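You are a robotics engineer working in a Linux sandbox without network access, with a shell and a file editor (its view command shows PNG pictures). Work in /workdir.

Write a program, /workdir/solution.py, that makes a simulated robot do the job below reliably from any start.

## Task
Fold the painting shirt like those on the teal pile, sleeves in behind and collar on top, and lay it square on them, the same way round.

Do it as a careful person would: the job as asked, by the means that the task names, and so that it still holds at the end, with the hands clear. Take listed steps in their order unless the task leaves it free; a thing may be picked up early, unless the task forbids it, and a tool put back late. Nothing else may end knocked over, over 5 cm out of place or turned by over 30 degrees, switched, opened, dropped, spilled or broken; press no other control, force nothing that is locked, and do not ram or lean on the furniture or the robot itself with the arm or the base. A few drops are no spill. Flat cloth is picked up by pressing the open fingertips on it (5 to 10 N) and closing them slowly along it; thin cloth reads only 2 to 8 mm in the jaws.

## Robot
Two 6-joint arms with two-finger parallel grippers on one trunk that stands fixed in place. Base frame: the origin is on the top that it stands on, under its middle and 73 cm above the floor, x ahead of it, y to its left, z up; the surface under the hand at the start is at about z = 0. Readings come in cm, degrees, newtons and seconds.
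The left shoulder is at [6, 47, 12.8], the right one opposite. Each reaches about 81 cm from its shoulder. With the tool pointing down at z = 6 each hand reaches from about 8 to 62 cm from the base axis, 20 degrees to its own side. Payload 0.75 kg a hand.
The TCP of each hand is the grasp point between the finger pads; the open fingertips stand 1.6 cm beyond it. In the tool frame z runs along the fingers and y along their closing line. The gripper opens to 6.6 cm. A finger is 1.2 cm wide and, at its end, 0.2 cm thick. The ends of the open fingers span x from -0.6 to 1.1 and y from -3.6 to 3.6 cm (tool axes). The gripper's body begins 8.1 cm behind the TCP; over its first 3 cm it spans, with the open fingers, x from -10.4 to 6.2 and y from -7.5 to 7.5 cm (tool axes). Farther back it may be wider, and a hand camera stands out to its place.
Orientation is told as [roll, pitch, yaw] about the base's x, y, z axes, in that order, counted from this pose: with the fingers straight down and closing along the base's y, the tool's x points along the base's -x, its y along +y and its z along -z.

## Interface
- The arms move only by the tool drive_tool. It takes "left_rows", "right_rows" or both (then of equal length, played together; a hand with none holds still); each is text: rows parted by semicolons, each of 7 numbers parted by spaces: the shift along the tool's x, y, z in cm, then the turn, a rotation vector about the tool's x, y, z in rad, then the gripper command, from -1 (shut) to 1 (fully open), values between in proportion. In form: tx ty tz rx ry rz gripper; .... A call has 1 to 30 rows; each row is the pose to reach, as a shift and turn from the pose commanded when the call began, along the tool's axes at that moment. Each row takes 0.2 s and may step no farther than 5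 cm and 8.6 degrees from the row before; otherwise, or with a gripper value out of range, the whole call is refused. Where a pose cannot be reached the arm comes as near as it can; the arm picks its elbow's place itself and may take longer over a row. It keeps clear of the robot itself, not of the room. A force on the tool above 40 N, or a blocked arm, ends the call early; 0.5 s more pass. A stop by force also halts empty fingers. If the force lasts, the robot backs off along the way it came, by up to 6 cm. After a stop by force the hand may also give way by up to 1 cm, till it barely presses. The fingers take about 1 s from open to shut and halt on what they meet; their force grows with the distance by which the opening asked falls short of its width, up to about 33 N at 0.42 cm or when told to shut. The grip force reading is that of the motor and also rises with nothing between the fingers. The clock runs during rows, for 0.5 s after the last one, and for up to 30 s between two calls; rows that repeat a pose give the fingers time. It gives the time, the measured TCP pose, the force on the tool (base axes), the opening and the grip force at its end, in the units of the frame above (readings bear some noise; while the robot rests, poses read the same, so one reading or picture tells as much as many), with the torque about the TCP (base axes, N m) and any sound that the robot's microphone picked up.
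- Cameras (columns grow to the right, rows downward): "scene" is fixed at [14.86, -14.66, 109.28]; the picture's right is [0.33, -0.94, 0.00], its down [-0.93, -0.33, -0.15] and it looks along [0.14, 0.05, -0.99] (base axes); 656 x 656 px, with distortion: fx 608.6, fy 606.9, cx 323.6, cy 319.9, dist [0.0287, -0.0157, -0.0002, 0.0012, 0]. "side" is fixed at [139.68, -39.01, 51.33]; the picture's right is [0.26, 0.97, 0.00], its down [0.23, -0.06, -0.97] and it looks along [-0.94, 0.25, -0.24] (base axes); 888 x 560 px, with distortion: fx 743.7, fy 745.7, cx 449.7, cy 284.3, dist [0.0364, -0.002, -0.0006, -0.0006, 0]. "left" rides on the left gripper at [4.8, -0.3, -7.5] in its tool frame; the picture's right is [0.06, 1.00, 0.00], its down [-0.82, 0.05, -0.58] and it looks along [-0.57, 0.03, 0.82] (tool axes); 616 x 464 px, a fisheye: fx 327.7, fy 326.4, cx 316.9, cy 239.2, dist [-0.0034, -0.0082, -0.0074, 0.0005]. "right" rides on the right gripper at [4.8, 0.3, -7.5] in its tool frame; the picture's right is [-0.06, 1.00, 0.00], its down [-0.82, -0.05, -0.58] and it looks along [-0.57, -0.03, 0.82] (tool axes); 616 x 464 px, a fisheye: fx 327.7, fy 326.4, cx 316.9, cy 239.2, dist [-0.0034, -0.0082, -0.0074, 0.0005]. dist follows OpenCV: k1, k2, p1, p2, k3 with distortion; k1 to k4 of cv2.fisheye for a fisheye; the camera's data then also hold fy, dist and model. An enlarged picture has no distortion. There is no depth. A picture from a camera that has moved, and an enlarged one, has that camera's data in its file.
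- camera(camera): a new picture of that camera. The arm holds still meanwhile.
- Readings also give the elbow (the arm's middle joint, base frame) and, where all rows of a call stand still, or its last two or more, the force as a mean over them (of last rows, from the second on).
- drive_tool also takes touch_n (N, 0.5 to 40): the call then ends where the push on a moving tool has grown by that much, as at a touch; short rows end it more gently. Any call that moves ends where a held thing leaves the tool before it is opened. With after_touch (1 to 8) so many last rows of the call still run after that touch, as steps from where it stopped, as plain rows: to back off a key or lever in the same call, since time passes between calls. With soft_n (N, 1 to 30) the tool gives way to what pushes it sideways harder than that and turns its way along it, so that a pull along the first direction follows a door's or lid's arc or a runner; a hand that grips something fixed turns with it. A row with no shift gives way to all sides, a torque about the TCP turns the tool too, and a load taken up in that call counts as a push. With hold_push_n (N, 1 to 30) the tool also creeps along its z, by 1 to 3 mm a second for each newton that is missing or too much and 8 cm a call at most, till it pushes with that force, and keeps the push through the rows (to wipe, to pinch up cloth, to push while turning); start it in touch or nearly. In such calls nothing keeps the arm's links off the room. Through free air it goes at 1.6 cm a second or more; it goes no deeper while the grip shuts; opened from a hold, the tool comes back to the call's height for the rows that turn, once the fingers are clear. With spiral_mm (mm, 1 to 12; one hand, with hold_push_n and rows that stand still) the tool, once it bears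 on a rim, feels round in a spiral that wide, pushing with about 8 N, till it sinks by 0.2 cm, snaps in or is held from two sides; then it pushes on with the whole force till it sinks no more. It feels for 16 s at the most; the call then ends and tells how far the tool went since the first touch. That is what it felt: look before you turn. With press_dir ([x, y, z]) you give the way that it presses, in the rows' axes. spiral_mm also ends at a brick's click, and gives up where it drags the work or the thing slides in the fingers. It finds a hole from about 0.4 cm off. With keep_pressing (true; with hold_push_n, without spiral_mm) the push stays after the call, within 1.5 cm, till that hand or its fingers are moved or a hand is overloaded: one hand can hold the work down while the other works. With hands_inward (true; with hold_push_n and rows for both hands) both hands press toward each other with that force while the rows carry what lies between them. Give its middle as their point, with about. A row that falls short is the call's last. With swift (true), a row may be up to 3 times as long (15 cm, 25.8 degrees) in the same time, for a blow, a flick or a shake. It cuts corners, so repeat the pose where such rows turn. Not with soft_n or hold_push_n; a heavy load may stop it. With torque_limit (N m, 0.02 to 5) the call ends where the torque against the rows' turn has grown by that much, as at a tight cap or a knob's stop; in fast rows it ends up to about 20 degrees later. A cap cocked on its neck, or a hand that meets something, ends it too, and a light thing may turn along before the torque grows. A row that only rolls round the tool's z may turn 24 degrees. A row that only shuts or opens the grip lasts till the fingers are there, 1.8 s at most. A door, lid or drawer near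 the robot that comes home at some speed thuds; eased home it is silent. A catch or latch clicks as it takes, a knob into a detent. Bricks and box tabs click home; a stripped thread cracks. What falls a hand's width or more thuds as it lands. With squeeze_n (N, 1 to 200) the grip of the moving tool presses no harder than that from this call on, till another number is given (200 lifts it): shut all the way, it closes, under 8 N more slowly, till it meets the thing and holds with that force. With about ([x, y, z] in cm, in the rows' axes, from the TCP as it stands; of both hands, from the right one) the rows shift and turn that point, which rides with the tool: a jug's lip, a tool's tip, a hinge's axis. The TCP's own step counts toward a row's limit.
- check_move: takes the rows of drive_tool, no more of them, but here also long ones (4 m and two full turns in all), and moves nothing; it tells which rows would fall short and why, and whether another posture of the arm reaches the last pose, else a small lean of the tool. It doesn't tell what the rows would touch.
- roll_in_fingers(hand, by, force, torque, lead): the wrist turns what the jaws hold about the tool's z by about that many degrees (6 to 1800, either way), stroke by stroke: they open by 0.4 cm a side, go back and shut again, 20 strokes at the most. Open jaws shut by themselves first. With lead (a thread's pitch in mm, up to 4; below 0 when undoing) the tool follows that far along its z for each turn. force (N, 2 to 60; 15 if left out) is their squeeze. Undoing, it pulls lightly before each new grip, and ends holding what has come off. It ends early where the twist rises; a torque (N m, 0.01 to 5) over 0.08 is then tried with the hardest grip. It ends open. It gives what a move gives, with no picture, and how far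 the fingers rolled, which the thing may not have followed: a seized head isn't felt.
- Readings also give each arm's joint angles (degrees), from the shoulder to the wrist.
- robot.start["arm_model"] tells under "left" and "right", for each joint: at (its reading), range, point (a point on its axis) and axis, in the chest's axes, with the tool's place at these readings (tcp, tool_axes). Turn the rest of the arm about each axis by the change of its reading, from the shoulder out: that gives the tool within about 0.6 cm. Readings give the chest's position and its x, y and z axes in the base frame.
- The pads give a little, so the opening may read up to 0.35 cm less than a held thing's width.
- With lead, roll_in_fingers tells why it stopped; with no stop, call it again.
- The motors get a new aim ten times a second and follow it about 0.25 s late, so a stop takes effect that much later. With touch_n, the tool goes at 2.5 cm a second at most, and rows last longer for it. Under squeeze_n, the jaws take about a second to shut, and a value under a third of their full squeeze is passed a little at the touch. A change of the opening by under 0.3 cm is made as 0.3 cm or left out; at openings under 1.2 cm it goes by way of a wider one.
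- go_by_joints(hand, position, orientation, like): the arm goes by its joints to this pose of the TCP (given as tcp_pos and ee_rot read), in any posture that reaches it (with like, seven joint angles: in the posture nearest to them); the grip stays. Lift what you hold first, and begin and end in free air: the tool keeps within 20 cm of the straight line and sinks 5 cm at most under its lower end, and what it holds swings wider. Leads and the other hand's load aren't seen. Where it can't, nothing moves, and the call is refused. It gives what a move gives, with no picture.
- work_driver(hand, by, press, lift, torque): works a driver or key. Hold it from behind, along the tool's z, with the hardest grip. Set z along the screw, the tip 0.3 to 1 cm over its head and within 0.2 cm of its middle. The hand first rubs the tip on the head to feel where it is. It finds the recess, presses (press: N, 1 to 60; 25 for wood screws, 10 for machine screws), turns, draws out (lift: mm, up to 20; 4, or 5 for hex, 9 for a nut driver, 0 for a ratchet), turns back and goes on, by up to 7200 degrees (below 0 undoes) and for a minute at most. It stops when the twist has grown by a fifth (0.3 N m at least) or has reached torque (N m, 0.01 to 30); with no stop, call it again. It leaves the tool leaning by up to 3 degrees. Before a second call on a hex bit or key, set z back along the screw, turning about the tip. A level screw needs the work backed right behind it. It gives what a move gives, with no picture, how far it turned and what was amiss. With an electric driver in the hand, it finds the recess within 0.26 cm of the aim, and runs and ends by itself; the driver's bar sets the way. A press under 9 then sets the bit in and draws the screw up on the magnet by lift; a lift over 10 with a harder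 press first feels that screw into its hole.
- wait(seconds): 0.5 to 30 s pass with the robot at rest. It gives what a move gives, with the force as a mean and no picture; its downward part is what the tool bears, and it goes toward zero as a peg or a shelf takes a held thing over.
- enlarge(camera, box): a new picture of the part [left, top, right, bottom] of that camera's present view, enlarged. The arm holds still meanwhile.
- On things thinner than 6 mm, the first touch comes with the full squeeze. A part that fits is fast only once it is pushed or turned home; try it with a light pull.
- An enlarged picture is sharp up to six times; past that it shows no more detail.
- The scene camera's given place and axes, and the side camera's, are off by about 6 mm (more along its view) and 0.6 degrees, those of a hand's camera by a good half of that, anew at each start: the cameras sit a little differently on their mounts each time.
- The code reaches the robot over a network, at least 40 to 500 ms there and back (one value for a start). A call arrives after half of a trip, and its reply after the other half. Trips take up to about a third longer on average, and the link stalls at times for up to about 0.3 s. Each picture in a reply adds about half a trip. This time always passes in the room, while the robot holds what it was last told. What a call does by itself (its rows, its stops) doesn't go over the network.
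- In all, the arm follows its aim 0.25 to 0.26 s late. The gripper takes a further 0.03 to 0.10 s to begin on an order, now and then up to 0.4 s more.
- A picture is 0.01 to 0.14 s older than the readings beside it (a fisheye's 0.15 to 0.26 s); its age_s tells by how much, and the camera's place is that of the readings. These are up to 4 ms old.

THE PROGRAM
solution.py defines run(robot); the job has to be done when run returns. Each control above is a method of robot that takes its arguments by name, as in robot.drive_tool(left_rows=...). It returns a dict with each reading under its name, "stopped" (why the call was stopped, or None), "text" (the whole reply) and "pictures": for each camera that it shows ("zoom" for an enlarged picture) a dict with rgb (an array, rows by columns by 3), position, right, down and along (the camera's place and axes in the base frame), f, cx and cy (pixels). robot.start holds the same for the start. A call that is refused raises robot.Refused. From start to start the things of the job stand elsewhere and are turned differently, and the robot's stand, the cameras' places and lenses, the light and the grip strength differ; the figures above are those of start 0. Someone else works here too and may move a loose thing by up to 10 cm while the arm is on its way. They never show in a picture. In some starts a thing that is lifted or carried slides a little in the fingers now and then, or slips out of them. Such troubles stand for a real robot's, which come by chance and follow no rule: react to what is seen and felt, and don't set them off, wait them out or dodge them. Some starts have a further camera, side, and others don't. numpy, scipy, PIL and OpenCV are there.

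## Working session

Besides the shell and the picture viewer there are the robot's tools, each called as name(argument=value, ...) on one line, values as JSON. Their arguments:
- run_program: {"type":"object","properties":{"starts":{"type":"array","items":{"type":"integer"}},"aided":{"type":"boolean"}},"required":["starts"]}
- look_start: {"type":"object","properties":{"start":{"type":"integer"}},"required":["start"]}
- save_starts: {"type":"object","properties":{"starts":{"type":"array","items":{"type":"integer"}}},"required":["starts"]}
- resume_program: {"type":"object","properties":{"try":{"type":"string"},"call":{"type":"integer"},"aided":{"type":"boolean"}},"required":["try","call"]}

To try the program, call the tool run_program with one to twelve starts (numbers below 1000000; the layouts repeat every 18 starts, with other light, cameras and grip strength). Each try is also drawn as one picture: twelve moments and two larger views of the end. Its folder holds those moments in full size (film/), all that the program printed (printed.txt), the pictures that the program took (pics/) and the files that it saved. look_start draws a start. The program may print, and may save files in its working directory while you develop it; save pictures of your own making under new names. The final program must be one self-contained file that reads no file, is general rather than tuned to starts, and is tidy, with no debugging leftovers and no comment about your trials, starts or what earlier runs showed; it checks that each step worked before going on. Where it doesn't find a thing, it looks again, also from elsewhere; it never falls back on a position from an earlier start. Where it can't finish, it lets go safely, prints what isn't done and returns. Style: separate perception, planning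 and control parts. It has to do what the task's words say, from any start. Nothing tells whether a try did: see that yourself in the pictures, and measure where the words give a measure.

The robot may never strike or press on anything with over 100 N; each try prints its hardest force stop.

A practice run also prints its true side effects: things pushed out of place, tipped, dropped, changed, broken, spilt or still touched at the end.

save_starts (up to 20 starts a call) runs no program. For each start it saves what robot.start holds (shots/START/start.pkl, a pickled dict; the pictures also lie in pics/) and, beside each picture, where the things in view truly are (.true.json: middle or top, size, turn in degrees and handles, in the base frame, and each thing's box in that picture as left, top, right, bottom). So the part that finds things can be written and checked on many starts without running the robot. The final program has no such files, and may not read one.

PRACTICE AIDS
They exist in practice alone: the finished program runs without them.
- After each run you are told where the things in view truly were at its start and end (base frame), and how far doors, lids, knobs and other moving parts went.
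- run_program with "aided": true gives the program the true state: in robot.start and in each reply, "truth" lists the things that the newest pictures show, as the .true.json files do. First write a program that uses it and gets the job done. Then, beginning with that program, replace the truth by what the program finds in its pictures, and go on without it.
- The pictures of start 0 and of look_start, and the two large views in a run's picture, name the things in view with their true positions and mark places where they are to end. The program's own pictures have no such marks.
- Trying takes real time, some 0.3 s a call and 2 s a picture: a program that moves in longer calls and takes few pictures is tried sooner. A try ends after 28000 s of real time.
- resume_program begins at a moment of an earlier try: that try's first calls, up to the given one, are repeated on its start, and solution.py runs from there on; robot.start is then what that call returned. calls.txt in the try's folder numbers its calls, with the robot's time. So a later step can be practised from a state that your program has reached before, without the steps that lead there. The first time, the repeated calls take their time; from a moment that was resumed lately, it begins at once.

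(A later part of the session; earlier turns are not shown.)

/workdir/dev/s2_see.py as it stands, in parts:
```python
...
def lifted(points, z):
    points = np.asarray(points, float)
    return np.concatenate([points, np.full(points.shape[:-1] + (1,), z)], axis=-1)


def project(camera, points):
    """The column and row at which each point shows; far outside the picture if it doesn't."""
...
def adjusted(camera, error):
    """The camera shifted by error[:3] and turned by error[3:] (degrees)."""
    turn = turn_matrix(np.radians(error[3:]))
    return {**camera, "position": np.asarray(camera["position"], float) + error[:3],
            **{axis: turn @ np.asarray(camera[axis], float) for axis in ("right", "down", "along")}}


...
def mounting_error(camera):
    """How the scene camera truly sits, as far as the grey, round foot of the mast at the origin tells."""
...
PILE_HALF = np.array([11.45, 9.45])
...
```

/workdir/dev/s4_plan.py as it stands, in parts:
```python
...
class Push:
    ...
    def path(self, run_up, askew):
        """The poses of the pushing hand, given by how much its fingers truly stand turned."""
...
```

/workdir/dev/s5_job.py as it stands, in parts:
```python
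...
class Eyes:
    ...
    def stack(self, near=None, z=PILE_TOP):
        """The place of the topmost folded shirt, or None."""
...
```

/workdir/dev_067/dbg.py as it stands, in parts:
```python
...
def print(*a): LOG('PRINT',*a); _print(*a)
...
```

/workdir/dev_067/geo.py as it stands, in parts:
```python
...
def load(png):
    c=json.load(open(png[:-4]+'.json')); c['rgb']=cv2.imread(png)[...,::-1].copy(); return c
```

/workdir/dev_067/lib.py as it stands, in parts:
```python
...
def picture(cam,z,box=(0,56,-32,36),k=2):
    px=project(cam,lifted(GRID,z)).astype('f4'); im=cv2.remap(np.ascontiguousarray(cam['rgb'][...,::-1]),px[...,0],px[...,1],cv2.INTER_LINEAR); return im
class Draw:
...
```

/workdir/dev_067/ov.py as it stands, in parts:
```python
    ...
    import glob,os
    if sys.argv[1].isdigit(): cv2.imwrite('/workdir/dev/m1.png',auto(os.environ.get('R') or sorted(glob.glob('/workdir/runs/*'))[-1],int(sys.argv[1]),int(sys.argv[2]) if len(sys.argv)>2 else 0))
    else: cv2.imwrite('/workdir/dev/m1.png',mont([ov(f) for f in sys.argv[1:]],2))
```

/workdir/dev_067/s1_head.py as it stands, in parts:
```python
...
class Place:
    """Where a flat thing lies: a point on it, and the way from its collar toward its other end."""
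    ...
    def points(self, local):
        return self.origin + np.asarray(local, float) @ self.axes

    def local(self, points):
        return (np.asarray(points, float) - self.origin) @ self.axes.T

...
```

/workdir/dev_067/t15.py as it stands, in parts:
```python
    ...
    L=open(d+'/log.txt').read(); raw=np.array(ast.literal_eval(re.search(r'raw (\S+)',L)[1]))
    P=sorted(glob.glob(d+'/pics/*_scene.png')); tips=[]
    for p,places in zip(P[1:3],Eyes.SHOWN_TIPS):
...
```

run_program(starts=[103,104,105,106,107,108,109,110,111,112,113,114])

```text
start 103: the program ran to its end; ended at 452 s after 247 calls; force stops 0; side effects: none; picture: runs/067_start103/film.png
truly, at the start (base frame, cm): teal painting shirt middle [21.2, 13.4, 3.2], its own corners (two of the hem, then the upper outer ends) [[13.4, 11.9, 0.1], [20.5, 13.6, 0.1], [27.3, 4.2, 0.1], [14.8, 20.3, 0.1]], the middle of its top edge [29.8, 12.2, 0.5], 20% lying open; folded teal shirt middle [30.4, 40.1, 3.1], turned 82.0 degrees; folded teal shirt middle [29.4, 40.5, 1.0], turned 79.0 degrees
truly, at the end (base frame, cm): teal painting shirt middle [31.8, 39.2, 5.4], its own corners (two of the hem, then the upper outer ends) [[23.0, 33.2, 5.3], [22.5, 46.0, 5.2], [31.0, 42.8, 4.6], [29.6, 41.8, 6.4]], the middle of its top edge [20.8, 40.0, 4.3], 29% lying open; folded teal shirt middle [31.4, 39.7, 3.1], turned 84.0 degrees; folded teal shirt middle [30.2, 39.9, 1.0], turned 82.0 degrees
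Drawing anew: stopped in row 3 (left hand): the held thing left the tool; the commanded pose is now the measured one

start 104: the program ran to its end; ended at 441 s after 260 calls; force stops 0; side effects: none; picture: runs/067_start104/film.png
truly, at the start (base frame, cm): teal painting shirt middle [30.6, 12.6, 3.2], its own corners (two of the hem, then the upper outer ends) [[22.9, 14.4, 0.1], [30.1, 13.1, 0.1], [32.7, 1.8, 0.1], [27.5, 21.5, 0.1]], the middle of its top edge [38.1, 8.1, 0.5], 21% lying open; folded teal shirt middle [34.8, 39.1, 3.1], turned 104.0 degrees; folded teal shirt middle [33.8, 37.8, 1.0], turned 101.0 degrees
truly, at the end (base frame, cm): teal painting shirt middle [36.0, 37.7, 5.4], its own corners (two of the hem, then the upper outer ends) [[25.5, 35.1, 5.0], [27.5, 44.5, 5.9], [36.8, 35.9, 5.8], [35.2, 29.4, 7.3]], the middle of its top edge [26.1, 35.2, 5.4], 27% lying open; folded teal shirt middle [34.8, 38.0, 3.1], turned 101.0 degrees; folded teal shirt middle [33.7, 37.0, 1.0], turned 102.0 degrees

start 105: the program ran to its end; ended at 393 s after 230 calls; force stops 0; side effects: none; picture: runs/067_start105/film.png
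truly, at the start (base frame, cm): teal painting shirt middle [32.7, 15.9, 3.2], its own corners (two of the hem, then the upper outer ends) [[24.8, 16.4, 0.1], [32.1, 16.3, 0.1], [36.4, 5.5, 0.1], [28.2, 24.2, 0.1]], the middle of its top edge [40.8, 12.6, 0.5], 21% lying open; folded teal shirt middle [34.2, 38.3, 3.1], turned 68.0 degrees; folded teal shirt middle [33.3, 37.8, 1.0], turned 65.0 degrees
truly, at the end (base frame, cm): teal painting shirt middle [33.1, 40.2, 5.3], its own corners (two of the hem, then the upper outer ends) [[22.7, 36.7, 5.4], [26.4, 50.0, 5.1], [30.4, 44.3, 4.6], [31.6, 41.2, 4.6]], the middle of its top edge [22.2, 41.7, 4.3], 30% lying open; folded teal shirt middle [32.5, 40.5, 3.1], turned 68.0 degrees; folded teal shirt middle [31.2, 40.4, 1.0], turned 68.0 degrees

start 106: the program ran to its end; ended at 418 s after 247 calls; force stops 0; side effects: none; picture: runs/067_start106/film.png
truly, at the start (base frame, cm): teal painting shirt middle [16.4, 21.5, 3.2], its own corners (two of the hem, then the upper outer ends) [[8.6, 20.2, 0.1], [15.7, 21.8, 0.1], [22.3, 12.1, 0.1], [10.2, 28.6, 0.1]], the middle of its top edge [25.0, 20.0, 0.5], 21% lying open; folded teal shirt middle [31.2, 40.7, 3.1], turned 94.0 degrees; folded teal shirt middle [30.0, 40.1, 1.0], turned 91.0 degrees
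truly, at the end (base frame, cm): teal painting shirt middle [33.2, 39.7, 5.6], its own corners (two of the hem, then the upper outer ends) [[23.2, 35.0, 5.1], [23.3, 43.2, 5.0], [32.6, 46.3, 5.1], [33.8, 35.8, 6.3]], the middle of its top edge [22.8, 38.8, 5.0], 27% lying open; folded teal shirt middle [32.8, 39.5, 3.1], turned 85.0 degrees; folded teal shirt middle [31.5, 39.5, 1.0], turned 86.0 degrees

start 107: the program ran to its end; ended at 542 s after 268 calls; force stops 0; side effects: none; picture: runs/067_start107/film.png
truly, at the start (base frame, cm): teal painting shirt middle [24.3, 17.4, 3.2], its own corners (two of the hem, then the upper outer ends) [[16.4, 16.9, 0.1], [23.6, 17.8, 0.1], [29.3, 7.6, 0.1], [18.7, 25.1, 0.1]], the middle of its top edge [32.7, 15.3, 0.5], 20% lying open; folded teal shirt middle [35.6, 45.5, 3.1], turned 89.0 degrees; folded teal shirt middle [34.6, 45.3, 1.0], turned 86.0 degrees
truly, at the end (base frame, cm): teal painting shirt middle [35.3, 44.6, 5.3], its own corners (two of the hem, then the upper outer ends) [[27.8, 40.6, 4.8], [27.3, 47.1, 5.1], [29.6, 48.6, 5.1], [31.2, 38.1, 5.2]], the middle of its top edge [23.6, 44.1, 4.2], 29% lying open; folded teal shirt middle [35.2, 44.6, 3.1], turned 93.0 degrees; folded teal shirt middle [33.9, 43.8, 1.0], turned 93.0 degrees

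start 108: the program ran to its end; ended at 376 s after 213 calls; force stops 0; side effects: none; picture: runs/067_start108/film.png
truly, at the start (base frame, cm): teal painting shirt middle [31.2, 23.9, 3.2], its own corners (two of the hem, then the upper outer ends) [[23.6, 21.7, 0.1], [30.5, 24.1, 0.1], [38.2, 15.3, 0.1], [24.2, 30.2, 0.1]], the middle of its top edge [39.9, 23.5, 0.5], 20% lying open; folded teal shirt middle [34.0, 47.7, 3.1], turned 104.0 degrees; folded teal shirt middle [33.0, 46.5, 1.0], turned 101.0 degrees
truly, at the end (base frame, cm): teal painting shirt middle [34.0, 47.8, 5.3], its own corners (two of the hem, then the upper outer ends) [[27.0, 41.1, 5.2], [24.5, 52.4, 4.9], [28.4, 47.9, 4.6], [32.2, 50.0, 5.6]], the middle of its top edge [23.8, 43.9, 4.3], 30% lying open; folded teal shirt middle [33.9, 48.2, 3.1], turned 107.0 degrees; folded teal shirt middle [33.0, 46.7, 1.0], turned 103.0 degrees

start 109: the program ran to its end; ended at 521 s after 252 calls; force stops 0; side effects: none; picture: runs/067_start109/film.png
truly, at the start (base frame, cm): teal painting shirt middle [30.0, 26.1, 3.2], its own corners (two of the hem, then the upper outer ends) [[22.1, 25.6, 0.1], [29.3, 26.5, 0.1], [35.0, 16.3, 0.1], [24.4, 33.8, 0.1]], the middle of its top edge [38.4, 23.9, 0.5], 20% lying open; folded teal shirt middle [30.8, 48.1, 3.1], turned 82.0 degrees; folded teal shirt middle [29.8, 48.5, 1.0], turned 79.0 degrees
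truly, at the end (base frame, cm): teal painting shirt middle [32.1, 46.8, 5.4], its own corners (two of the hem, then the upper outer ends) [[23.7, 45.6, 5.2], [27.9, 56.8, 5.0], [26.9, 48.7, 4.6], [27.4, 45.6, 5.0]], the middle of its top edge [20.7, 48.4, 4.4], 29% lying open; folded teal shirt middle [31.2, 47.1, 3.1], turned 82.0 degrees; folded teal shirt middle [30.1, 47.7, 1.0], turned 80.0 degrees

start 110: the program ran to its end; ended at 470 s after 247 calls; force stops 0; side effects: none; picture: runs/067_start110/film.png
truly, at the start (base frame, cm): teal painting shirt middle [16.0, 6.2, 3.2], its own corners (two of the hem, then the upper outer ends) [[8.3, 4.5, 0.1], [15.3, 6.4, 0.1], [22.5, -2.8, 0.1], [9.4, 12.9, 0.1]], the middle of its top edge [24.7, 5.3, 0.5], 20% lying open; folded teal shirt middle [31.0, 43.1, 3.1], turned 78.0 degrees; folded teal shirt middle [30.0, 43.3, 1.0], turned 75.0 degrees
truly, at the end (base frame, cm): teal painting shirt middle [32.8, 42.1, 5.3], its own corners (two of the hem, then the upper outer ends) [[25.7, 38.6, 5.0], [25.3, 46.9, 5.1], [28.6, 43.0, 5.1], [29.4, 39.6, 5.6]], the middle of its top edge [21.0, 43.1, 4.3], 30% lying open; folded teal shirt middle [32.3, 42.6, 3.1], turned 85.0 degrees; folded teal shirt middle [30.8, 42.1, 1.0], turned 87.0 degrees

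start 111: the program ran to its end; ended at 441 s after 259 calls; force stops 0; side effects: none; picture: runs/067_start111/film.png
truly, at the start (base frame, cm): teal painting shirt middle [25.5, 17.9, 3.2], its own corners (two of the hem, then the upper outer ends) [[17.6, 19.1, 0.1], [24.9, 18.4, 0.1], [28.4, 7.3, 0.1], [21.6, 26.6, 0.1]], the middle of its top edge [33.2, 14.1, 0.5], 21% lying open; folded teal shirt middle [39.3, 34.9, 3.1], turned 84.0 degrees; folded teal shirt middle [38.3, 35.2, 1.0], turned 81.0 degrees
truly, at the end (base frame, cm): teal painting shirt middle [39.6, 34.0, 5.3], its own corners (two of the hem, then the upper outer ends) [[29.2, 32.4, 5.7], [30.3, 39.4, 5.1], [36.6, 37.1, 4.6], [44.2, 27.1, 5.2]], the middle of its top edge [28.4, 33.4, 5.0], 28% lying open; folded teal shirt middle [38.7, 34.7, 3.1], turned 83.0 degrees; folded teal shirt middle [37.6, 35.0, 1.0], turned 83.0 degrees

start 112: the program ran to its end; ended at 500 s after 289 calls; force stops 0; side effects: none; picture: runs/067_start112/film.png
truly, at the start (base frame, cm): teal painting shirt middle [21.5, 17.4, 3.2], its own corners (two of the hem, then the upper outer ends) [[13.6, 17.7, 0.1], [20.9, 17.8, 0.1], [25.4, 7.1, 0.1], [16.8, 25.6, 0.1]], the middle of its top edge [29.6, 14.3, 0.5], 20% lying open; folded teal shirt middle [31.0, 38.4, 3.1], turned 88.0 degrees; folded teal shirt middle [30.0, 38.3, 1.0], turned 85.0 degrees
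truly, at the end (base frame, cm): teal painting shirt middle [32.3, 35.9, 5.5], its own corners (two of the hem, then the upper outer ends) [[23.7, 28.5, 4.9], [26.4, 42.1, 5.1], [26.4, 35.9, 4.8], [29.4, 35.3, 4.6]], the middle of its top edge [20.5, 36.5, 3.9], 30% lying open; folded teal shirt middle [32.3, 35.8, 3.1], turned 83.0 degrees; folded teal shirt middle [31.0, 36.7, 1.0], turned 82.0 degrees; scented lotus leaflet middle [9.3, 84.8, 8.3], turned 90.0 degrees

start 113: the program ran to its end; ended at 494 s after 242 calls; force stops 0; side effects: none; picture: runs/067_start113/film.png
truly, at the start (base frame, cm): teal painting shirt middle [32.0, 9.0, 3.2], its own corners (two of the hem, then the upper outer ends) [[24.1, 8.9, 0.1], [31.4, 9.4, 0.1], [36.6, -1.0, 0.1], [26.8, 16.9, 0.1]], the middle of its top edge [40.3, 6.4, 0.5], 20% lying open; folded teal shirt middle [28.5, 34.7, 3.1], turned 80.0 degrees; folded teal shirt middle [27.5, 35.0, 1.0], turned 77.0 degrees
truly, at the end (base frame, cm): teal painting shirt middle [29.6, 35.1, 5.2], its own corners (two of the hem, then the upper outer ends) [[19.5, 33.1, 4.9], [21.4, 45.8, 5.4], [29.0, 40.0, 4.6], [30.3, 30.4, 4.7]], the middle of its top edge [18.8, 36.6, 4.7], 30% lying open; folded teal shirt middle [29.3, 35.2, 3.1], turned 81.0 degrees; folded teal shirt middle [28.3, 35.4, 1.0], turned 78.0 degrees; scented lotus leaflet middle [9.3, 84.8, 8.3], turned 90.0 degrees

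start 114: the program ran to its end; ended at 428 s after 253 calls; force stops 0; side effects: none; picture: runs/067_start114/film.png
truly, at the start (base frame, cm): teal painting shirt middle [27.3, 27.1, 3.2], its own corners (two of the hem, then the upper outer ends) [[19.9, 29.9, 0.1], [26.9, 27.7, 0.1], [27.9, 16.1, 0.1], [25.4, 36.4, 0.1]], the middle of its top edge [34.1, 21.7, 0.5], 20% lying open; folded teal shirt middle [41.0, 52.1, 3.1], turned 99.0 degrees; folded teal shirt middle [39.9, 51.0, 1.0], turned 96.0 degrees
truly, at the end (base frame, cm): teal painting shirt middle [41.5, 51.9, 5.5], its own corners (two of the hem, then the upper outer ends) [[35.4, 49.1, 5.5], [33.5, 59.8, 5.9], [39.9, 51.3, 5.5], [39.1, 49.2, 5.6]], the middle of its top edge [30.5, 48.7, 4.7], 29% lying open; folded teal shirt middle [41.6, 52.3, 3.1], turned 100.0 degrees; folded teal shirt middle [40.7, 51.4, 1.0], turned 99.0 degrees
```

```bash
cd /workdir; ls runs/067_start104 runs/067_start104/pics | tr '\n' ' '; echo; cat runs/067_start104/printed.txt; tail -3 runs/067_start104/calls.txt | cut -c1-200; cat dev/lib.py | head -40
```

```text
runs/067_start104: calls.txt film film.png pics printed.txt solution.py  runs/067_start104/pics: 000_left.json 000_left.png 000_right.json 000_right.png 000_scene.json 000_scene.png 000_side.json 000_side.png 003_scene.json 003_scene.png 004_scene.json 004_scene.png 005_scene.json 005_scene.png 008_right.json 008_right.png 020_scene.json 020_scene.png 025_left.json 025_left.png 026_right.json 026_right.png 045_scene.json 045_scene.png 056_scene.json 056_scene.png 061_left.json 061_left.png 062_right.json 062_right.png 087_scene.json 087_scene.png 092_left.json 092_left.png 093_right.json 093_right.png 110_scene.json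 110_scene.png 111_scene.json 111_scene.png 121_scene.json 121_scene.png 125_left.json 125_left.png 126_right.json 126_right.png 136_scene.json 136_scene.png 144_scene.json 144_scene.png 154_scene.json 154_scene.png 158_right.json 158_right.png 159_left.json 159_left.png 169_scene.json 169_scene.png 177_scene.json 177_scene.png 181_left.json 181_left.png 182_right.json 182_right.png 197_scene.json 197_scene.png 204_scene.json 204_scene.png 207_right.json 207_right.png 220_scene.json 220_scene.png 221_scene.json 221_scene.png 232_scene.json 232_scene.png 243_scene.json 243_scene.png 244_scene.json 244_scene.png 248_left.json 248_left.png 249_right.json 249_right.png 261_scene.json 261_scene.png 264_scene.json 264_scene.png 271_scene.json 271_scene.png 272_scene.json 272_scene.png 282_scene.json 282_scene.png 292_scene.json 292_scene.png 293_scene.json 293_scene.png 
258 440.6 s go_by_joints
259 440.8 s camera
260 441.0 s camera
import time,glob,sys,json,pickle
sys.path.insert(0,'/workdir/dev')
from geo import load; from mont import mont
exec(''.join(open(f).read() for f in sorted(glob.glob('/workdir/dev/s[0-9]_*.py'))))
def picture(cam,z,box=(0,56,-32,36),k=2):
    px=project(cam,lifted(GRID,z)).astype('f4'); im=cv2.remap(np.ascontiguousarray(cam['rgb'][...,::-1]),px[...,0],px[...,1],cv2.INTER_LINEAR); return im
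class Draw:
    def __init__(s,im,box=(0,56,-32,36),k=1.5):
        s.b=box; s.k=k/CELL; i0,i1,j0,j1=[int((v-CORNER[n//2])/CELL) for n,v in enumerate(box)]
        s.im=cv2.resize(im[i0:i1,j0:j1][::-1,::-1],None,fx=k,fy=k)
    def p(s,q): return (int((s.b[3]-q[1]-CELL/2)*s.k),int((s.b[1]-q[0]-CELL/2)*s.k))
    def dot(s,q,c=(0,0,255),r=2): cv2.circle(s.im,s.p(q),r,c,-1)
    def line(s,P,c=(0,0,255),closed=False): cv2.polylines(s.im,[np.array([s.p(q) for q in P])],closed,c,1)
def pic_at(d,n,name='scene'):
    calls=[l.split() for l in open(d+'/calls.txt')]
    k=sum(1 for c in calls if c[-1]=='camera' and int(c[0])<=n)
    pics=[p for p in sorted(glob.glob(d+'/pics/*.png')) if not p.split('/')[-1].startswith('000')]
    return [q for q in pics[:k] if name in q][-1]
```

View /workdir/runs/067_start104/film.png

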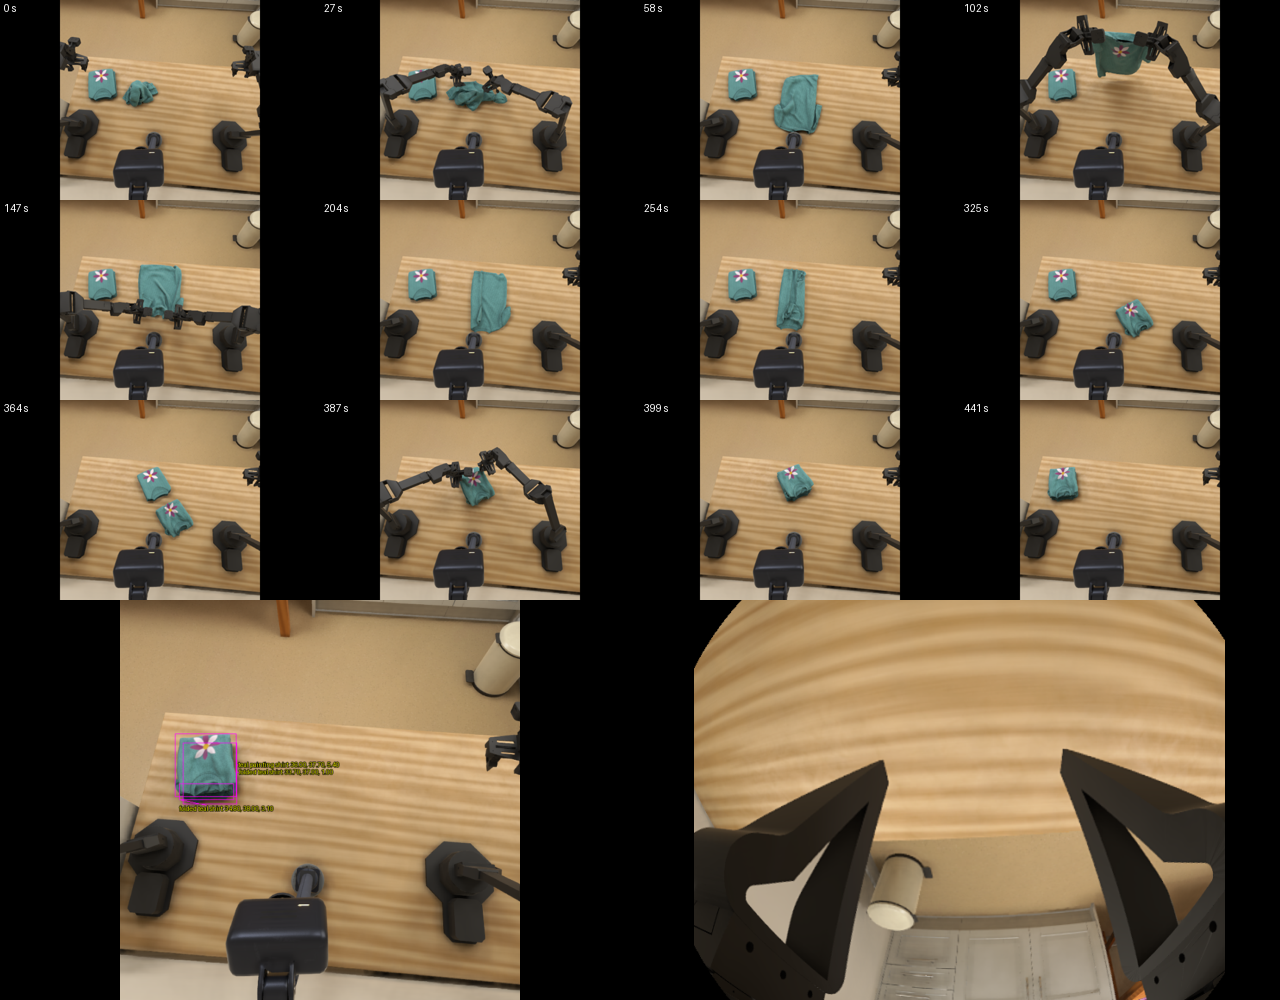

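```bash
cd /workdir && cat > dev/ends_067.py <<'E'
# start: (mid, corners(hem,hem,cuff,cuff), neck, top pile (x,y,turn), lowest (x,y,turn), top at start, lowest at start)
E={103:([31.8,39.2,5.4],[[23.0,33.2],[22.5,46.0],[31.0,42.8],[29.6,41.8]],[20.8,40.0,4.3],[31.4,39.7,84],[30.2,39.9,82],[30.4,40.1,82],[29.4,40.5,79]),
104:([36.0,37.7,5.4],[[25.5,35.1],[27.5,44.5],[36.8,35.9],[35.2,29.4]],[26.1,35.2,5.4],[34.8,38.0,101],[33.7,37.0,102],[34.8,39.1,104],[33.8,37.8,101]),
105:([33.1,40.2,5.3],[[22.7,36.7],[26.4,50.0],[30.4,44.3],[31.6,41.2]],[22.2,41.7,4.3],[32.5,40.5,68],[31.2,40.4,68],[34.2,38.3,68],[33.3,37.8,65]),
106:([33.2,39.7,5.6],[[23.2,35.0],[23.3,43.2],[32.6,46.3],[33.8,35.8]],[22.8,38.8,5.0],[32.8,39.5,85],[31.5,39.5,86],[31.2,40.7,94],[30.0,40.1,91]),
107:([35.3,44.6,5.3],[[27.8,40.6],[27.3,47.1],[29.6,48.6],[31.2,38.1]],[23.6,44.1,4.2],[35.2,44.6,93],[33.9,43.8,93],[35.6,45.5,89],[34.6,45.3,86]),
108:([34.0,47.8,5.3],[[27.0,41.1],[24.5,52.4],[28.4,47.9],[32.2,50.0]],[23.8,43.9,4.3],[33.9,48.2,107],[33.0,46.7,103],[34.0,47.7,104],[33.0,46.5,101]),
109:([32.1,46.8,5.4],[[23.7,45.6],[27.9,56.8],[26.9,48.7],[27.4,45.6]],[20.7,48.4,4.4],[31.2,47.1,82],[30.1,47.7,80],[30.8,48.1,82],[29.8,48.5,79]),
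110:([32.8,42.1,5.3],[[25.7,38.6],[25.3,46.9],[28.6,43.0],[29.4,39.6]],[21.0,43.1,4.3],[32.3,42.6,85],[30.8,42.1,87],[31.0,43.1,78],[30.0,43.3,75]),
111:([39.6,34.0,5.3],[[29.2,32.4],[30.3,39.4],[36.6,37.1],[44.2,27.1]],[28.4,33.4,5.0],[38.7,34.7,83],[37.6,35.0,83],[39.3,34.9,84],[38.3,35.2,81]),
112:([32.3,35.9,5.5],[[23.7,28.5],[26.4,42.1],[26.4,35.9],[29.4,35.3]],[20.5,36.5,3.9],[32.3,35.8,83],[31.0,36.7,82],[31.0,38.4,88],[30.0,38.3,85]),
113:([29.6,35.1,5.2],[[19.5,33.1],[21.4,45.8],[29.0,40.0],[30.3,30.4]],[18.8,36.6,4.7],[29.3,35.2,81],[28.3,35.4,78],[28.5,34.7,80],[27.5,35.0,77]),
114:([41.5,51.9,5.5],[[35.4,49.1],[33.5,59.8],[39.9,51.3],[39.1,49.2]],[30.5,48.7,4.7],[41.6,52.3,100],[40.7,51.4,99],[41.0,52.1,99],[39.9,51.0,96])}
E
cat > dev/judge.py <<'E'
import sys; sys.path.insert(0,'/workdir/dev')
from lib import *
run=sys.argv[1]; exec(open('/workdir/dev/ends_%s.py'%run).read()); tiles=[]
for s,(mid,co,neck,top,low,top0,low0) in E.items():
    d='/workdir/runs/%s_start%d'%(run,s); P=Place(np.array(top[:2]),top[2]-90.0)
    sc=sorted(glob.glob(d+'/pics/*_scene.png')); err=mounting_error(load(sc[1])); cam=adjusted(load(sc[-1]),err)
    last=sorted(glob.glob(d+'/pics/*.png'))[-1]
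    k=11; st=np.arange(15,-15,-1/k); G=P.points(np.stack(np.meshgrid(st,st,indexing='ij'),-1))
    px=project(cam,lifted(G,6.0)).astype('f4'); im=cv2.remap(np.ascontiguousarray(cam['rgb'][...,::-1]),px[...,0],px[...,1],cv2.INTER_CUBIC)
    q=lambda p:(int((15-p[1])*k),int((15-p[0])*k))
    cv2.rectangle(im,q(PILE_HALF),q(-PILE_HALF),(0,0,255),1)
    for p in co+[neck[:2]]: cv2.circle(im,q(P.local(p)),2,(0,255,255),-1)
    cv2.putText(im,str(s),(3,14),0,0.5,(255,255,255),1); tiles.append(im)
    f=lambda p:P.local(np.array(p)[...,:2]).round(1).tolist()
    print(s,'mid',f(mid),'neck',f(neck),neck[2],'hem',f(co[:2]),'cuffs',f(co[2:]),'pile off %.1f %.1f turn %d %d'%(np.hypot(*np.subtract(top,top0)[:2]),np.hypot(*np.subtract(low,low0)[:2]),top[2]-top0[2],low[2]-low0[2]),last.split('/')[-1])
tiles+=[np.zeros_like(tiles[0])]*(-len(tiles)%4)
cv2.imwrite('/workdir/dev/m1.png',np.vstack([np.hstack(tiles[i:i+4]) for i in range(0,len(tiles),4)]))
E
python3 dev/judge.py 067
```

```text
103 mid [0.5, -0.5] neck [-10.6, -0.8] 4.3 hem [[-7.7, -7.3], [-9.5, 5.3]] cuffs [[-0.7, 3.0], [-2.0, 1.9]] pile off 1.1 1.0 turn 2 3 278_scene.png
104 mid [1.1, -0.5] neck [-9.1, -1.1] 5.4 hem [[-9.7, -1.1], [-5.9, 7.8]] cuffs [[1.6, -2.4], [-1.2, -8.5]] pile off 1.1 0.8 turn -3 1 293_scene.png
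105 mid [0.7, -0.1] neck [-10.0, -2.7] 4.3 hem [[-7.7, -7.2], [-9.2, 6.5]] cuffs [[-3.4, 2.7], [-1.1, 0.3]] pile off 2.8 3.3 turn 0 3 262_left.png
106 mid [0.4, 0.2] neck [-9.9, -1.6] 5.0 hem [[-9.2, -5.3], [-9.8, 2.9]] cuffs [[-0.8, 6.8], [1.3, -3.6]] pile off 2.0 1.6 turn -9 -5 280_scene.png
107 mid [0.1, -0.0] neck [-11.6, 0.1] 4.2 hem [[-7.6, -3.6], [-7.8, 2.9]] cuffs [[-5.4, 4.3], [-4.3, -6.3]] pile off 1.0 1.7 turn 4 7 300_left.png
108 mid [-0.0, -0.4] neck [-10.9, -1.2] 4.3 hem [[-8.7, -4.8], [-7.8, 6.8]] cuffs [[-5.3, 1.3], [-1.1, 2.2]] pile off 0.5 0.2 turn 3 2 245_scene.png
109 mid [0.9, -0.2] neck [-10.6, -0.2] 4.4 hem [[-7.2, -2.5], [-4.6, 9.1]] cuffs [[-4.5, 1.0], [-3.6, -2.0]] pile off 1.1 0.9 turn 0 1 285_scene.png
110 mid [0.5, -0.5] neck [-11.3, -0.5] 4.3 hem [[-6.2, -4.6], [-7.3, 3.7]] cuffs [[-3.7, 0.1], [-2.6, -3.2]] pile off 1.4 1.4 turn 7 12 281_scene.png
111 mid [1.0, -0.6] neck [-10.1, -2.5] 5.0 hem [[-9.1, -3.4], [-8.9, 3.6]] cuffs [[-2.4, 2.1], [6.4, -6.9]] pile off 0.6 0.7 turn -1 2 289_scene.png
112 mid [-0.0, 0.1] neck [-11.8, -0.7] 3.9 hem [[-7.6, -8.3], [-6.6, 5.5]] cuffs [[-5.9, -0.6], [-2.8, -0.8]] pile off 2.9 1.9 turn -5 -3 318_left.png
113 mid [0.3, -0.1] neck [-10.6, -0.3] 4.7 hem [[-9.4, -3.6], [-9.5, 9.2]] cuffs [[-1.0, 4.7], [1.7, -4.6]] pile off 0.9 0.9 turn 1 1 275_scene.png
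114 mid [-0.2, -0.4] neck [-11.6, -1.6] 4.7 hem [[-6.7, -2.1], [-6.7, 8.8]] cuffs [[-1.8, -0.7], [-3.0, -2.6]] pile off 0.6 0.9 turn 1 3 286_scene.png
```

View /workdir/dev/m1.png

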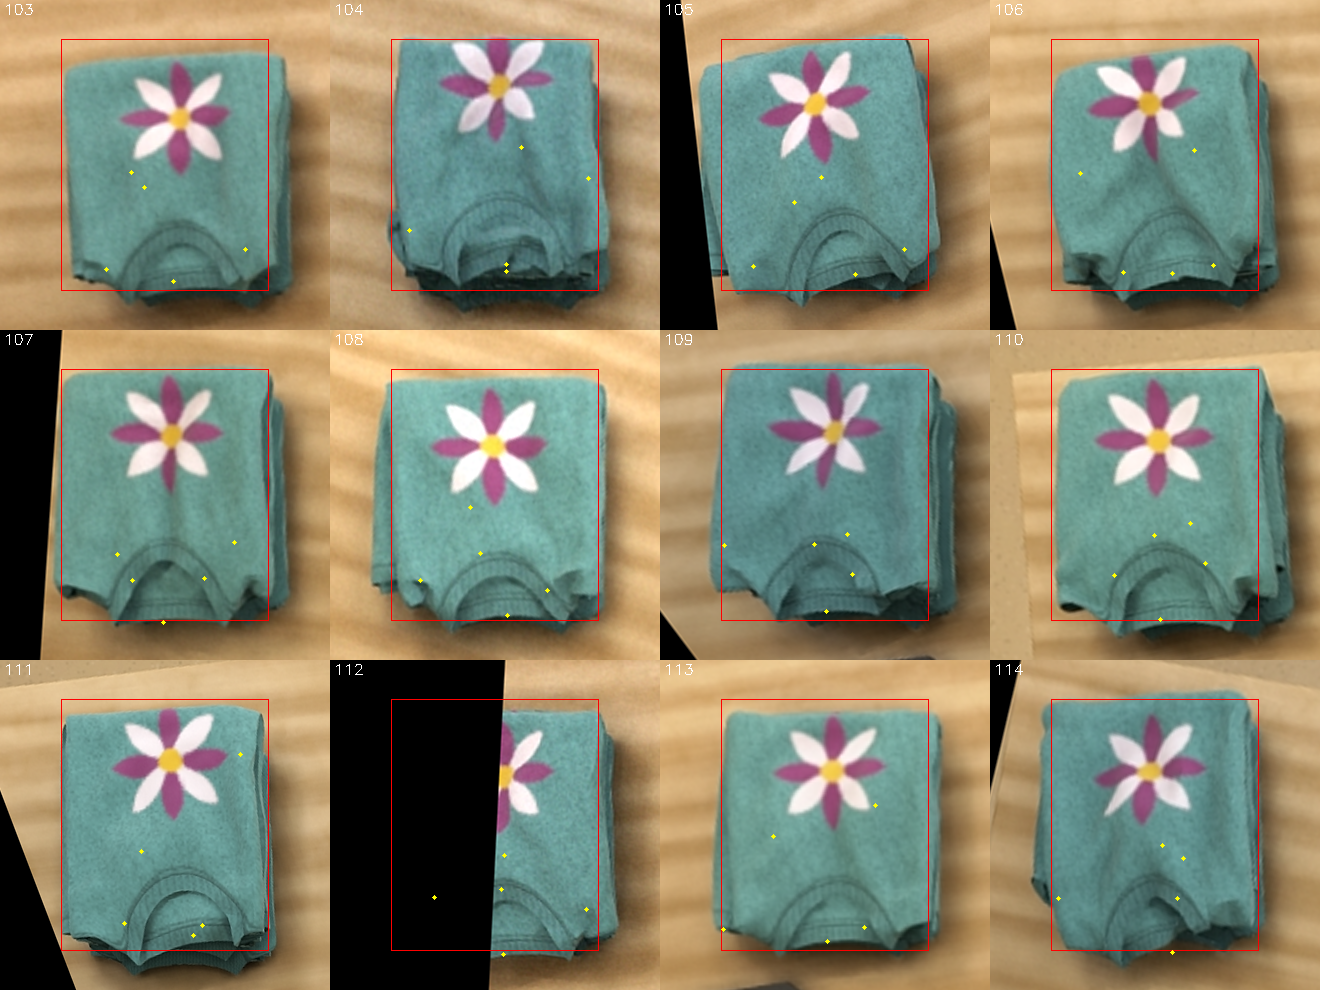

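```bash
cd /workdir && python3 - <<'E'
import cv2,numpy as np
a=cv2.imread('runs/067_start112/pics/318_left.png'); b=cv2.imread('runs/067_start105/pics/262_left.png')
cv2.imwrite('dev/m1.png',np.hstack([cv2.resize(i[60:400,130:500],None,fx=1.7,fy=1.7,interpolation=cv2.INTER_CUBIC) for i in (a,b)]))
E
cat > dev/t36.py <<'E'
import sys,glob,re,json,numpy as np
R=[]
for run in sys.argv[1:]:
  for d in sorted(glob.glob('runs/%s_start*'%run)):
    T=open(d+'/log.txt').read()
    m=re.findall(r'laid REL mid(\S+) hem(\S+) cuffs(\S+) neck(\S+) top(\S+) CORN(\S+)',T)
    if not m: continue
    mid,hem,cu,neck,top,C=[np.array(json.loads(x)) for x in m[-1]]
    fr=C[C[:,0]>0]; re_=C[C[:,0]<0]; fr=fr[np.argsort(-fr[:,1])]; re_=re_[np.argsort(-re_[:,1])]
    fold=np.degrees(np.arctan2(fr[1,0]-fr[0,0],fr[0,1]-fr[1,1])); ax=np.degrees(np.arctan2(fr[:,1].mean()-re_[:,1].mean(),fr[:,0].mean()-re_[:,0].mean()))
    nk=np.degrees(np.arctan2(fr[:,1].mean()-neck[1],fr[:,0].mean()-neck[0]))
    pk=[x for x in T[:T.rindex('laid REL')].splitlines()]
    i=max(k for k,x in enumerate(pk) if x.startswith('== lay_on_pile')); P=[x for x in pk[i:] if x.startswith('PACKET')][0].split(); ph=json.loads(P[1])[2]
    tp=json.loads(re.search(r"'(\[[^']*\])'\]",[x for x in pk[i:] if x.startswith('box')][0])[1])[2]
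    on=json.loads([x for x in pk[i:] if x.startswith('ONPILE')][-1].split()[1])
    sp=json.loads([x for x in pk[:i] if x.startswith('stack')][-1].split()[1])[2]
    R.append([fold,ax,nk,neck[1],neck[0],fr[:,0].mean(),fr[:,1].mean(),re_[:,1].mean(),C[:,1].max(),C[:,1].min(),tp,sp-tp,ph-tp,on[2]])
    print(d[5:],'fold %.0f axis %.0f neckaxis %.0f necky %.1f neckx %.1f front %.1f %.1f rear y %.1f left %.1f right %.1f | pile %.0f seen %+.1f packet %+.0f flower %.1f'%tuple(R[-1]))
R=np.array(R); np.set_printoptions(suppress=True,linewidth=200); print(R.mean(0).round(1)); print(R.std(0).round(1)); print(np.corrcoef(R.T)[:3].round(1))
E
python3 dev/t36.py 064 065 066
```

```text
064_start62 fold 3 axis 3 neckaxis 5 necky -1.7 neckx -11.2 front 8.8 0.1 rear y -1.1 left 9.3 right -10.3 | pile 25 seen +1.8 packet +3 flower 2.0
064_start63 fold 2 axis 1 neckaxis -1 necky 0.3 neckx -11.3 front 10.5 -0.2 rear y -0.5 left 9.2 right -10.1 | pile 27 seen +1.6 packet +3 flower -2.7
064_start64 fold 3 axis 3 neckaxis 2 necky -1.2 neckx -11.8 front 9.9 -0.3 rear y -1.3 left 10.1 right -10.7 | pile 29 seen +0.3 packet +4 flower 2.6
064_start66 fold -4 axis -4 neckaxis -6 necky 1.7 neckx -11.1 front 9.7 -0.6 rear y 0.8 left 9.3 right -9.9 | pile 37 seen +0.6 packet -14 flower -6.5
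064_start67 fold -3 axis -1 neckaxis -0 necky -0.3 neckx -11.4 front 10.0 -0.3 rear y 0.1 left 8.9 right -9.3 | pile 27 seen +1.2 packet +3 flower -2.6
064_start70 fold 3 axis 4 neckaxis 3 necky -1.5 neckx -11.0 front 9.4 -0.6 rear y -1.8 left 8.7 right -11.1 | pile 26 seen +2.0 packet +6 flower 2.8
064_start73 fold -3 axis -5 neckaxis -5 necky 0.9 neckx -10.9 front 9.3 -0.7 rear y 1.0 left 11.3 right -9.8 | pile 30 seen +0.9 packet +2 flower -4.8
064_start74 fold 2 axis 1 neckaxis -1 necky 0.1 neckx -10.2 front 11.4 -0.4 rear y -0.6 left 9.3 right -10.6 | pile 39 seen +0.1 packet -13 flower -0.2
064_start76 fold -1 axis -4 neckaxis 0 necky -0.3 neckx -10.8 front 9.7 -0.2 rear y 1.1 left 10.5 right -9.3 | pile 34 seen +1.0 packet -2 flower -1.0
064_start77 fold 7 axis 5 neckaxis 3 necky -1.0 neckx -11.5 front 9.8 0.1 rear y -1.4 left 9.6 right -10.6 | pile 44 seen +1.1 packet -13 flower 2.7
065_start79 fold 3 axis 1 neckaxis -1 necky 1.0 neckx -10.1 front 10.7 0.8 rear y 0.5 left 9.6 right -8.3 | pile 27 seen +1.2 packet +1 flower -0.5
065_start80 fold 6 axis 4 neckaxis 0 necky 0.2 neckx -10.0 front 10.6 0.3 rear y -1.0 left 9.8 right -10.7 | pile 33 seen +0.8 packet -5 flower -2.0
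065_start81 fold -0 axis 0 neckaxis -2 necky -0.2 neckx -10.7 front 10.9 -0.9 rear y -1.0 left 8.1 right -9.9 | pile 28 seen +0.7 packet +3 flower 3.0
065_start83 fold 3 axis -0 neckaxis 1 necky -0.4 neckx -11.4 front 9.9 -0.1 rear y 0.0 left 9.2 right -9.4 | pile 31 seen +1.3 packet -1 flower -1.4
065_start84 fold 1 axis -1 neckaxis 1 necky -0.2 neckx -11.0 front 9.8 0.2 rear y 0.5 left 9.8 right -9.5 | pile 33 seen +0.8 packet +1 flower -4.0
065_start86 fold 4 axis 2 neckaxis 2 necky -0.8 neckx -10.0 front 9.6 -0.1 rear y -0.9 left 8.4 right -9.7 | pile 28 seen +0.4 packet -3 flower 2.3
065_start87 fold 7 axis 5 neckaxis 6 necky -1.6 neckx -11.0 front 9.7 0.7 rear y -0.8 left 9.9 right -10.9 | pile 30 seen +1.8 packet +2 flower 2.4
065_start88 fold 2 axis 0 neckaxis 1 necky -0.6 neckx -10.3 front 10.7 -0.1 rear y -0.2 left 9.9 right -10.4 | pile 23 seen +1.0 packet +12 flower 3.6
065_start89 fold 4 axis 7 neckaxis 3 necky -0.9 neckx -11.8 front 9.8 0.2 rear y -2.0 left 10.0 right -12.1 | pile 25 seen +0.3 packet +4 flower 2.0
065_start90 fold 2 axis 3 neckaxis 5 necky -1.7 neckx -11.1 front 9.9 0.3 rear y -0.8 left 9.6 right -10.1 | pile 27 seen +1.0 packet +1 flower 1.1
066_start100 fold -5 axis -1 neckaxis -4 necky 1.0 neckx -10.9 front 9.9 -0.5 rear y -0.2 left 8.9 right -9.3 | pile 32 seen +0.8 packet +11 flower -2.6
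066_start101 fold -6 axis -3 neckaxis -5 necky 1.5 neckx -10.6 front 10.3 -0.4 rear y 0.9 left 9.8 right -8.5 | pile 31 seen +1.2 packet +5 flower -2.1
066_start102 fold -2 axis -0 neckaxis -2 necky 0.6 neckx -10.9 front 10.9 -0.2 rear y -0.1 left 9.8 right -10.1 | pile 28 seen +1.6 packet -4 flower -4.0
066_start91 fold 2 axis 2 neckaxis 1 necky 0.0 neckx -9.4 front 9.8 0.2 rear y -0.6 left 9.6 right -10.8 | pile 15 seen +1.2 packet +7 flower 0.6
066_start92 fold 4 axis 4 neckaxis 1 necky -0.3 neckx -10.6 front 10.6 0.1 rear y -1.0 left 9.7 right -11.0 | pile 31 seen +0.7 packet -6 flower 3.0
066_start93 fold 5 axis 6 neckaxis 6 necky -2.4 neckx -10.4 front 10.4 -0.0 rear y -2.2 left 8.4 right -10.9 | pile 21 seen +1.0 packet +8 flower 8.8
066_start94 fold -3 axis -4 neckaxis -1 necky -0.3 neckx -10.7 front 9.9 -0.7 rear y 0.6 left 10.8 right -9.6 | pile 33 seen -0.5 packet -4 flower -2.2
066_start95 fold 3 axis 3 neckaxis 3 necky -1.2 neckx -11.5 front 10.6 0.0 rear y -1.1 left 9.1 right -11.1 | pile 32 seen +1.1 packet -2 flower 2.0
066_start96 fold 2 axis 0 neckaxis 6 necky -1.9 neckx -10.7 front 10.1 0.2 rear y 0.1 left 11.2 right -11.0 | pile 26 seen +1.0 packet +3 flower 3.7
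066_start97 fold 5 axis 2 neckaxis 2 necky -1.5 neckx -10.9 front 10.2 -0.9 rear y -1.6 left 7.8 right -11.0 | pile 29 seen +0.8 packet +7 flower 4.5
066_start98 fold 1 axis 2 neckaxis -1 necky 0.3 neckx -10.8 front 10.2 -0.1 rear y -0.7 left 8.7 right -10.1 | pile 31 seen +1.1 packet -4 flower -4.0
066_start99 fold 7 axis 4 neckaxis 7 necky -2.1 neckx -10.1 front 10.3 0.2 rear y -1.1 left 9.6 right -10.1 | pile 31 seen +0.7 packet +5 flower 7.3
[  1.7   1.2   0.9  -0.5 -10.8  10.1  -0.1  -0.5   9.5 -10.2  29.5   1.    0.6   0.4]
[3.5 3.  3.3 1.  0.5 0.5 0.4 0.9 0.8 0.8 5.2 0.5 6.2 3.5]
[[ 1.   0.8  0.8 -0.7  0.1  0.1  0.6 -0.7 -0.2 -0.6 -0.1  0.1 -0.   0.7]
 [ 0.8  1.   0.8 -0.7 -0.   0.1  0.5 -0.9 -0.3 -0.7 -0.3  0.2  0.1  0.7]
 [ 0.8  0.8  1.  -0.9 -0.1 -0.2  0.6 -0.6 -0.  -0.5 -0.3  0.2  0.2  0.8]]
```

View /workdir/dev/m1.png

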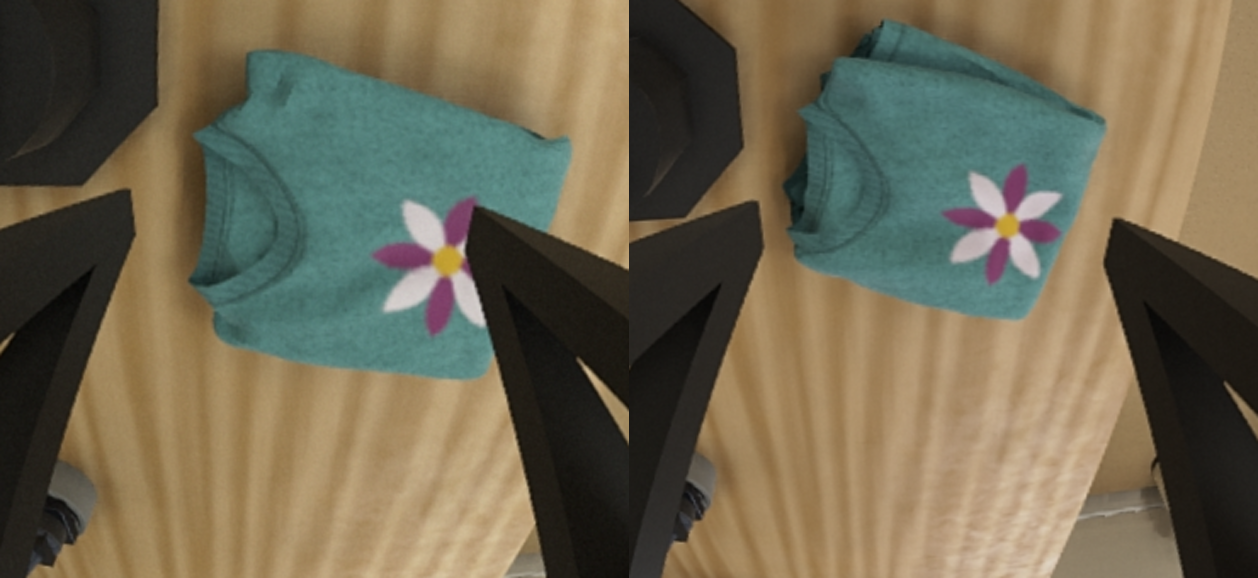

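```bash
cd /workdir && cat > dev/seq.py <<'E'
"""seq.py RUN_startN first last : ortho views of the scene pictures"""
import sys; sys.path.insert(0,'/workdir/dev')
from lib import *
tiles=[]
for a in sys.argv[3:]:
    d='/workdir/runs/'+a; sc=sorted(glob.glob(d+'/pics/*_scene.png')); err=mounting_error(load(sc[1]))
    for f in sc[int(sys.argv[1]):int(sys.argv[2]) or None]:
        D=Draw(picture(adjusted(load(f),err),1.0),(0,54,-28,22),1.3); cv2.putText(D.im,a[9:]+' '+f[-13:-10],(2,12),0,0.45,(255,255,255),1); tiles.append(D.im)
C=5; tiles+=[np.zeros_like(tiles[0])]*(-len(tiles)%C)
cv2.imwrite('/workdir/dev/m1.png',np.vstack([np.hstack(tiles[i:i+C]) for i in range(0,len(tiles),C)]))
E
python3 dev/seq.py 5 0 067_start105
```

```text
(no output)
```

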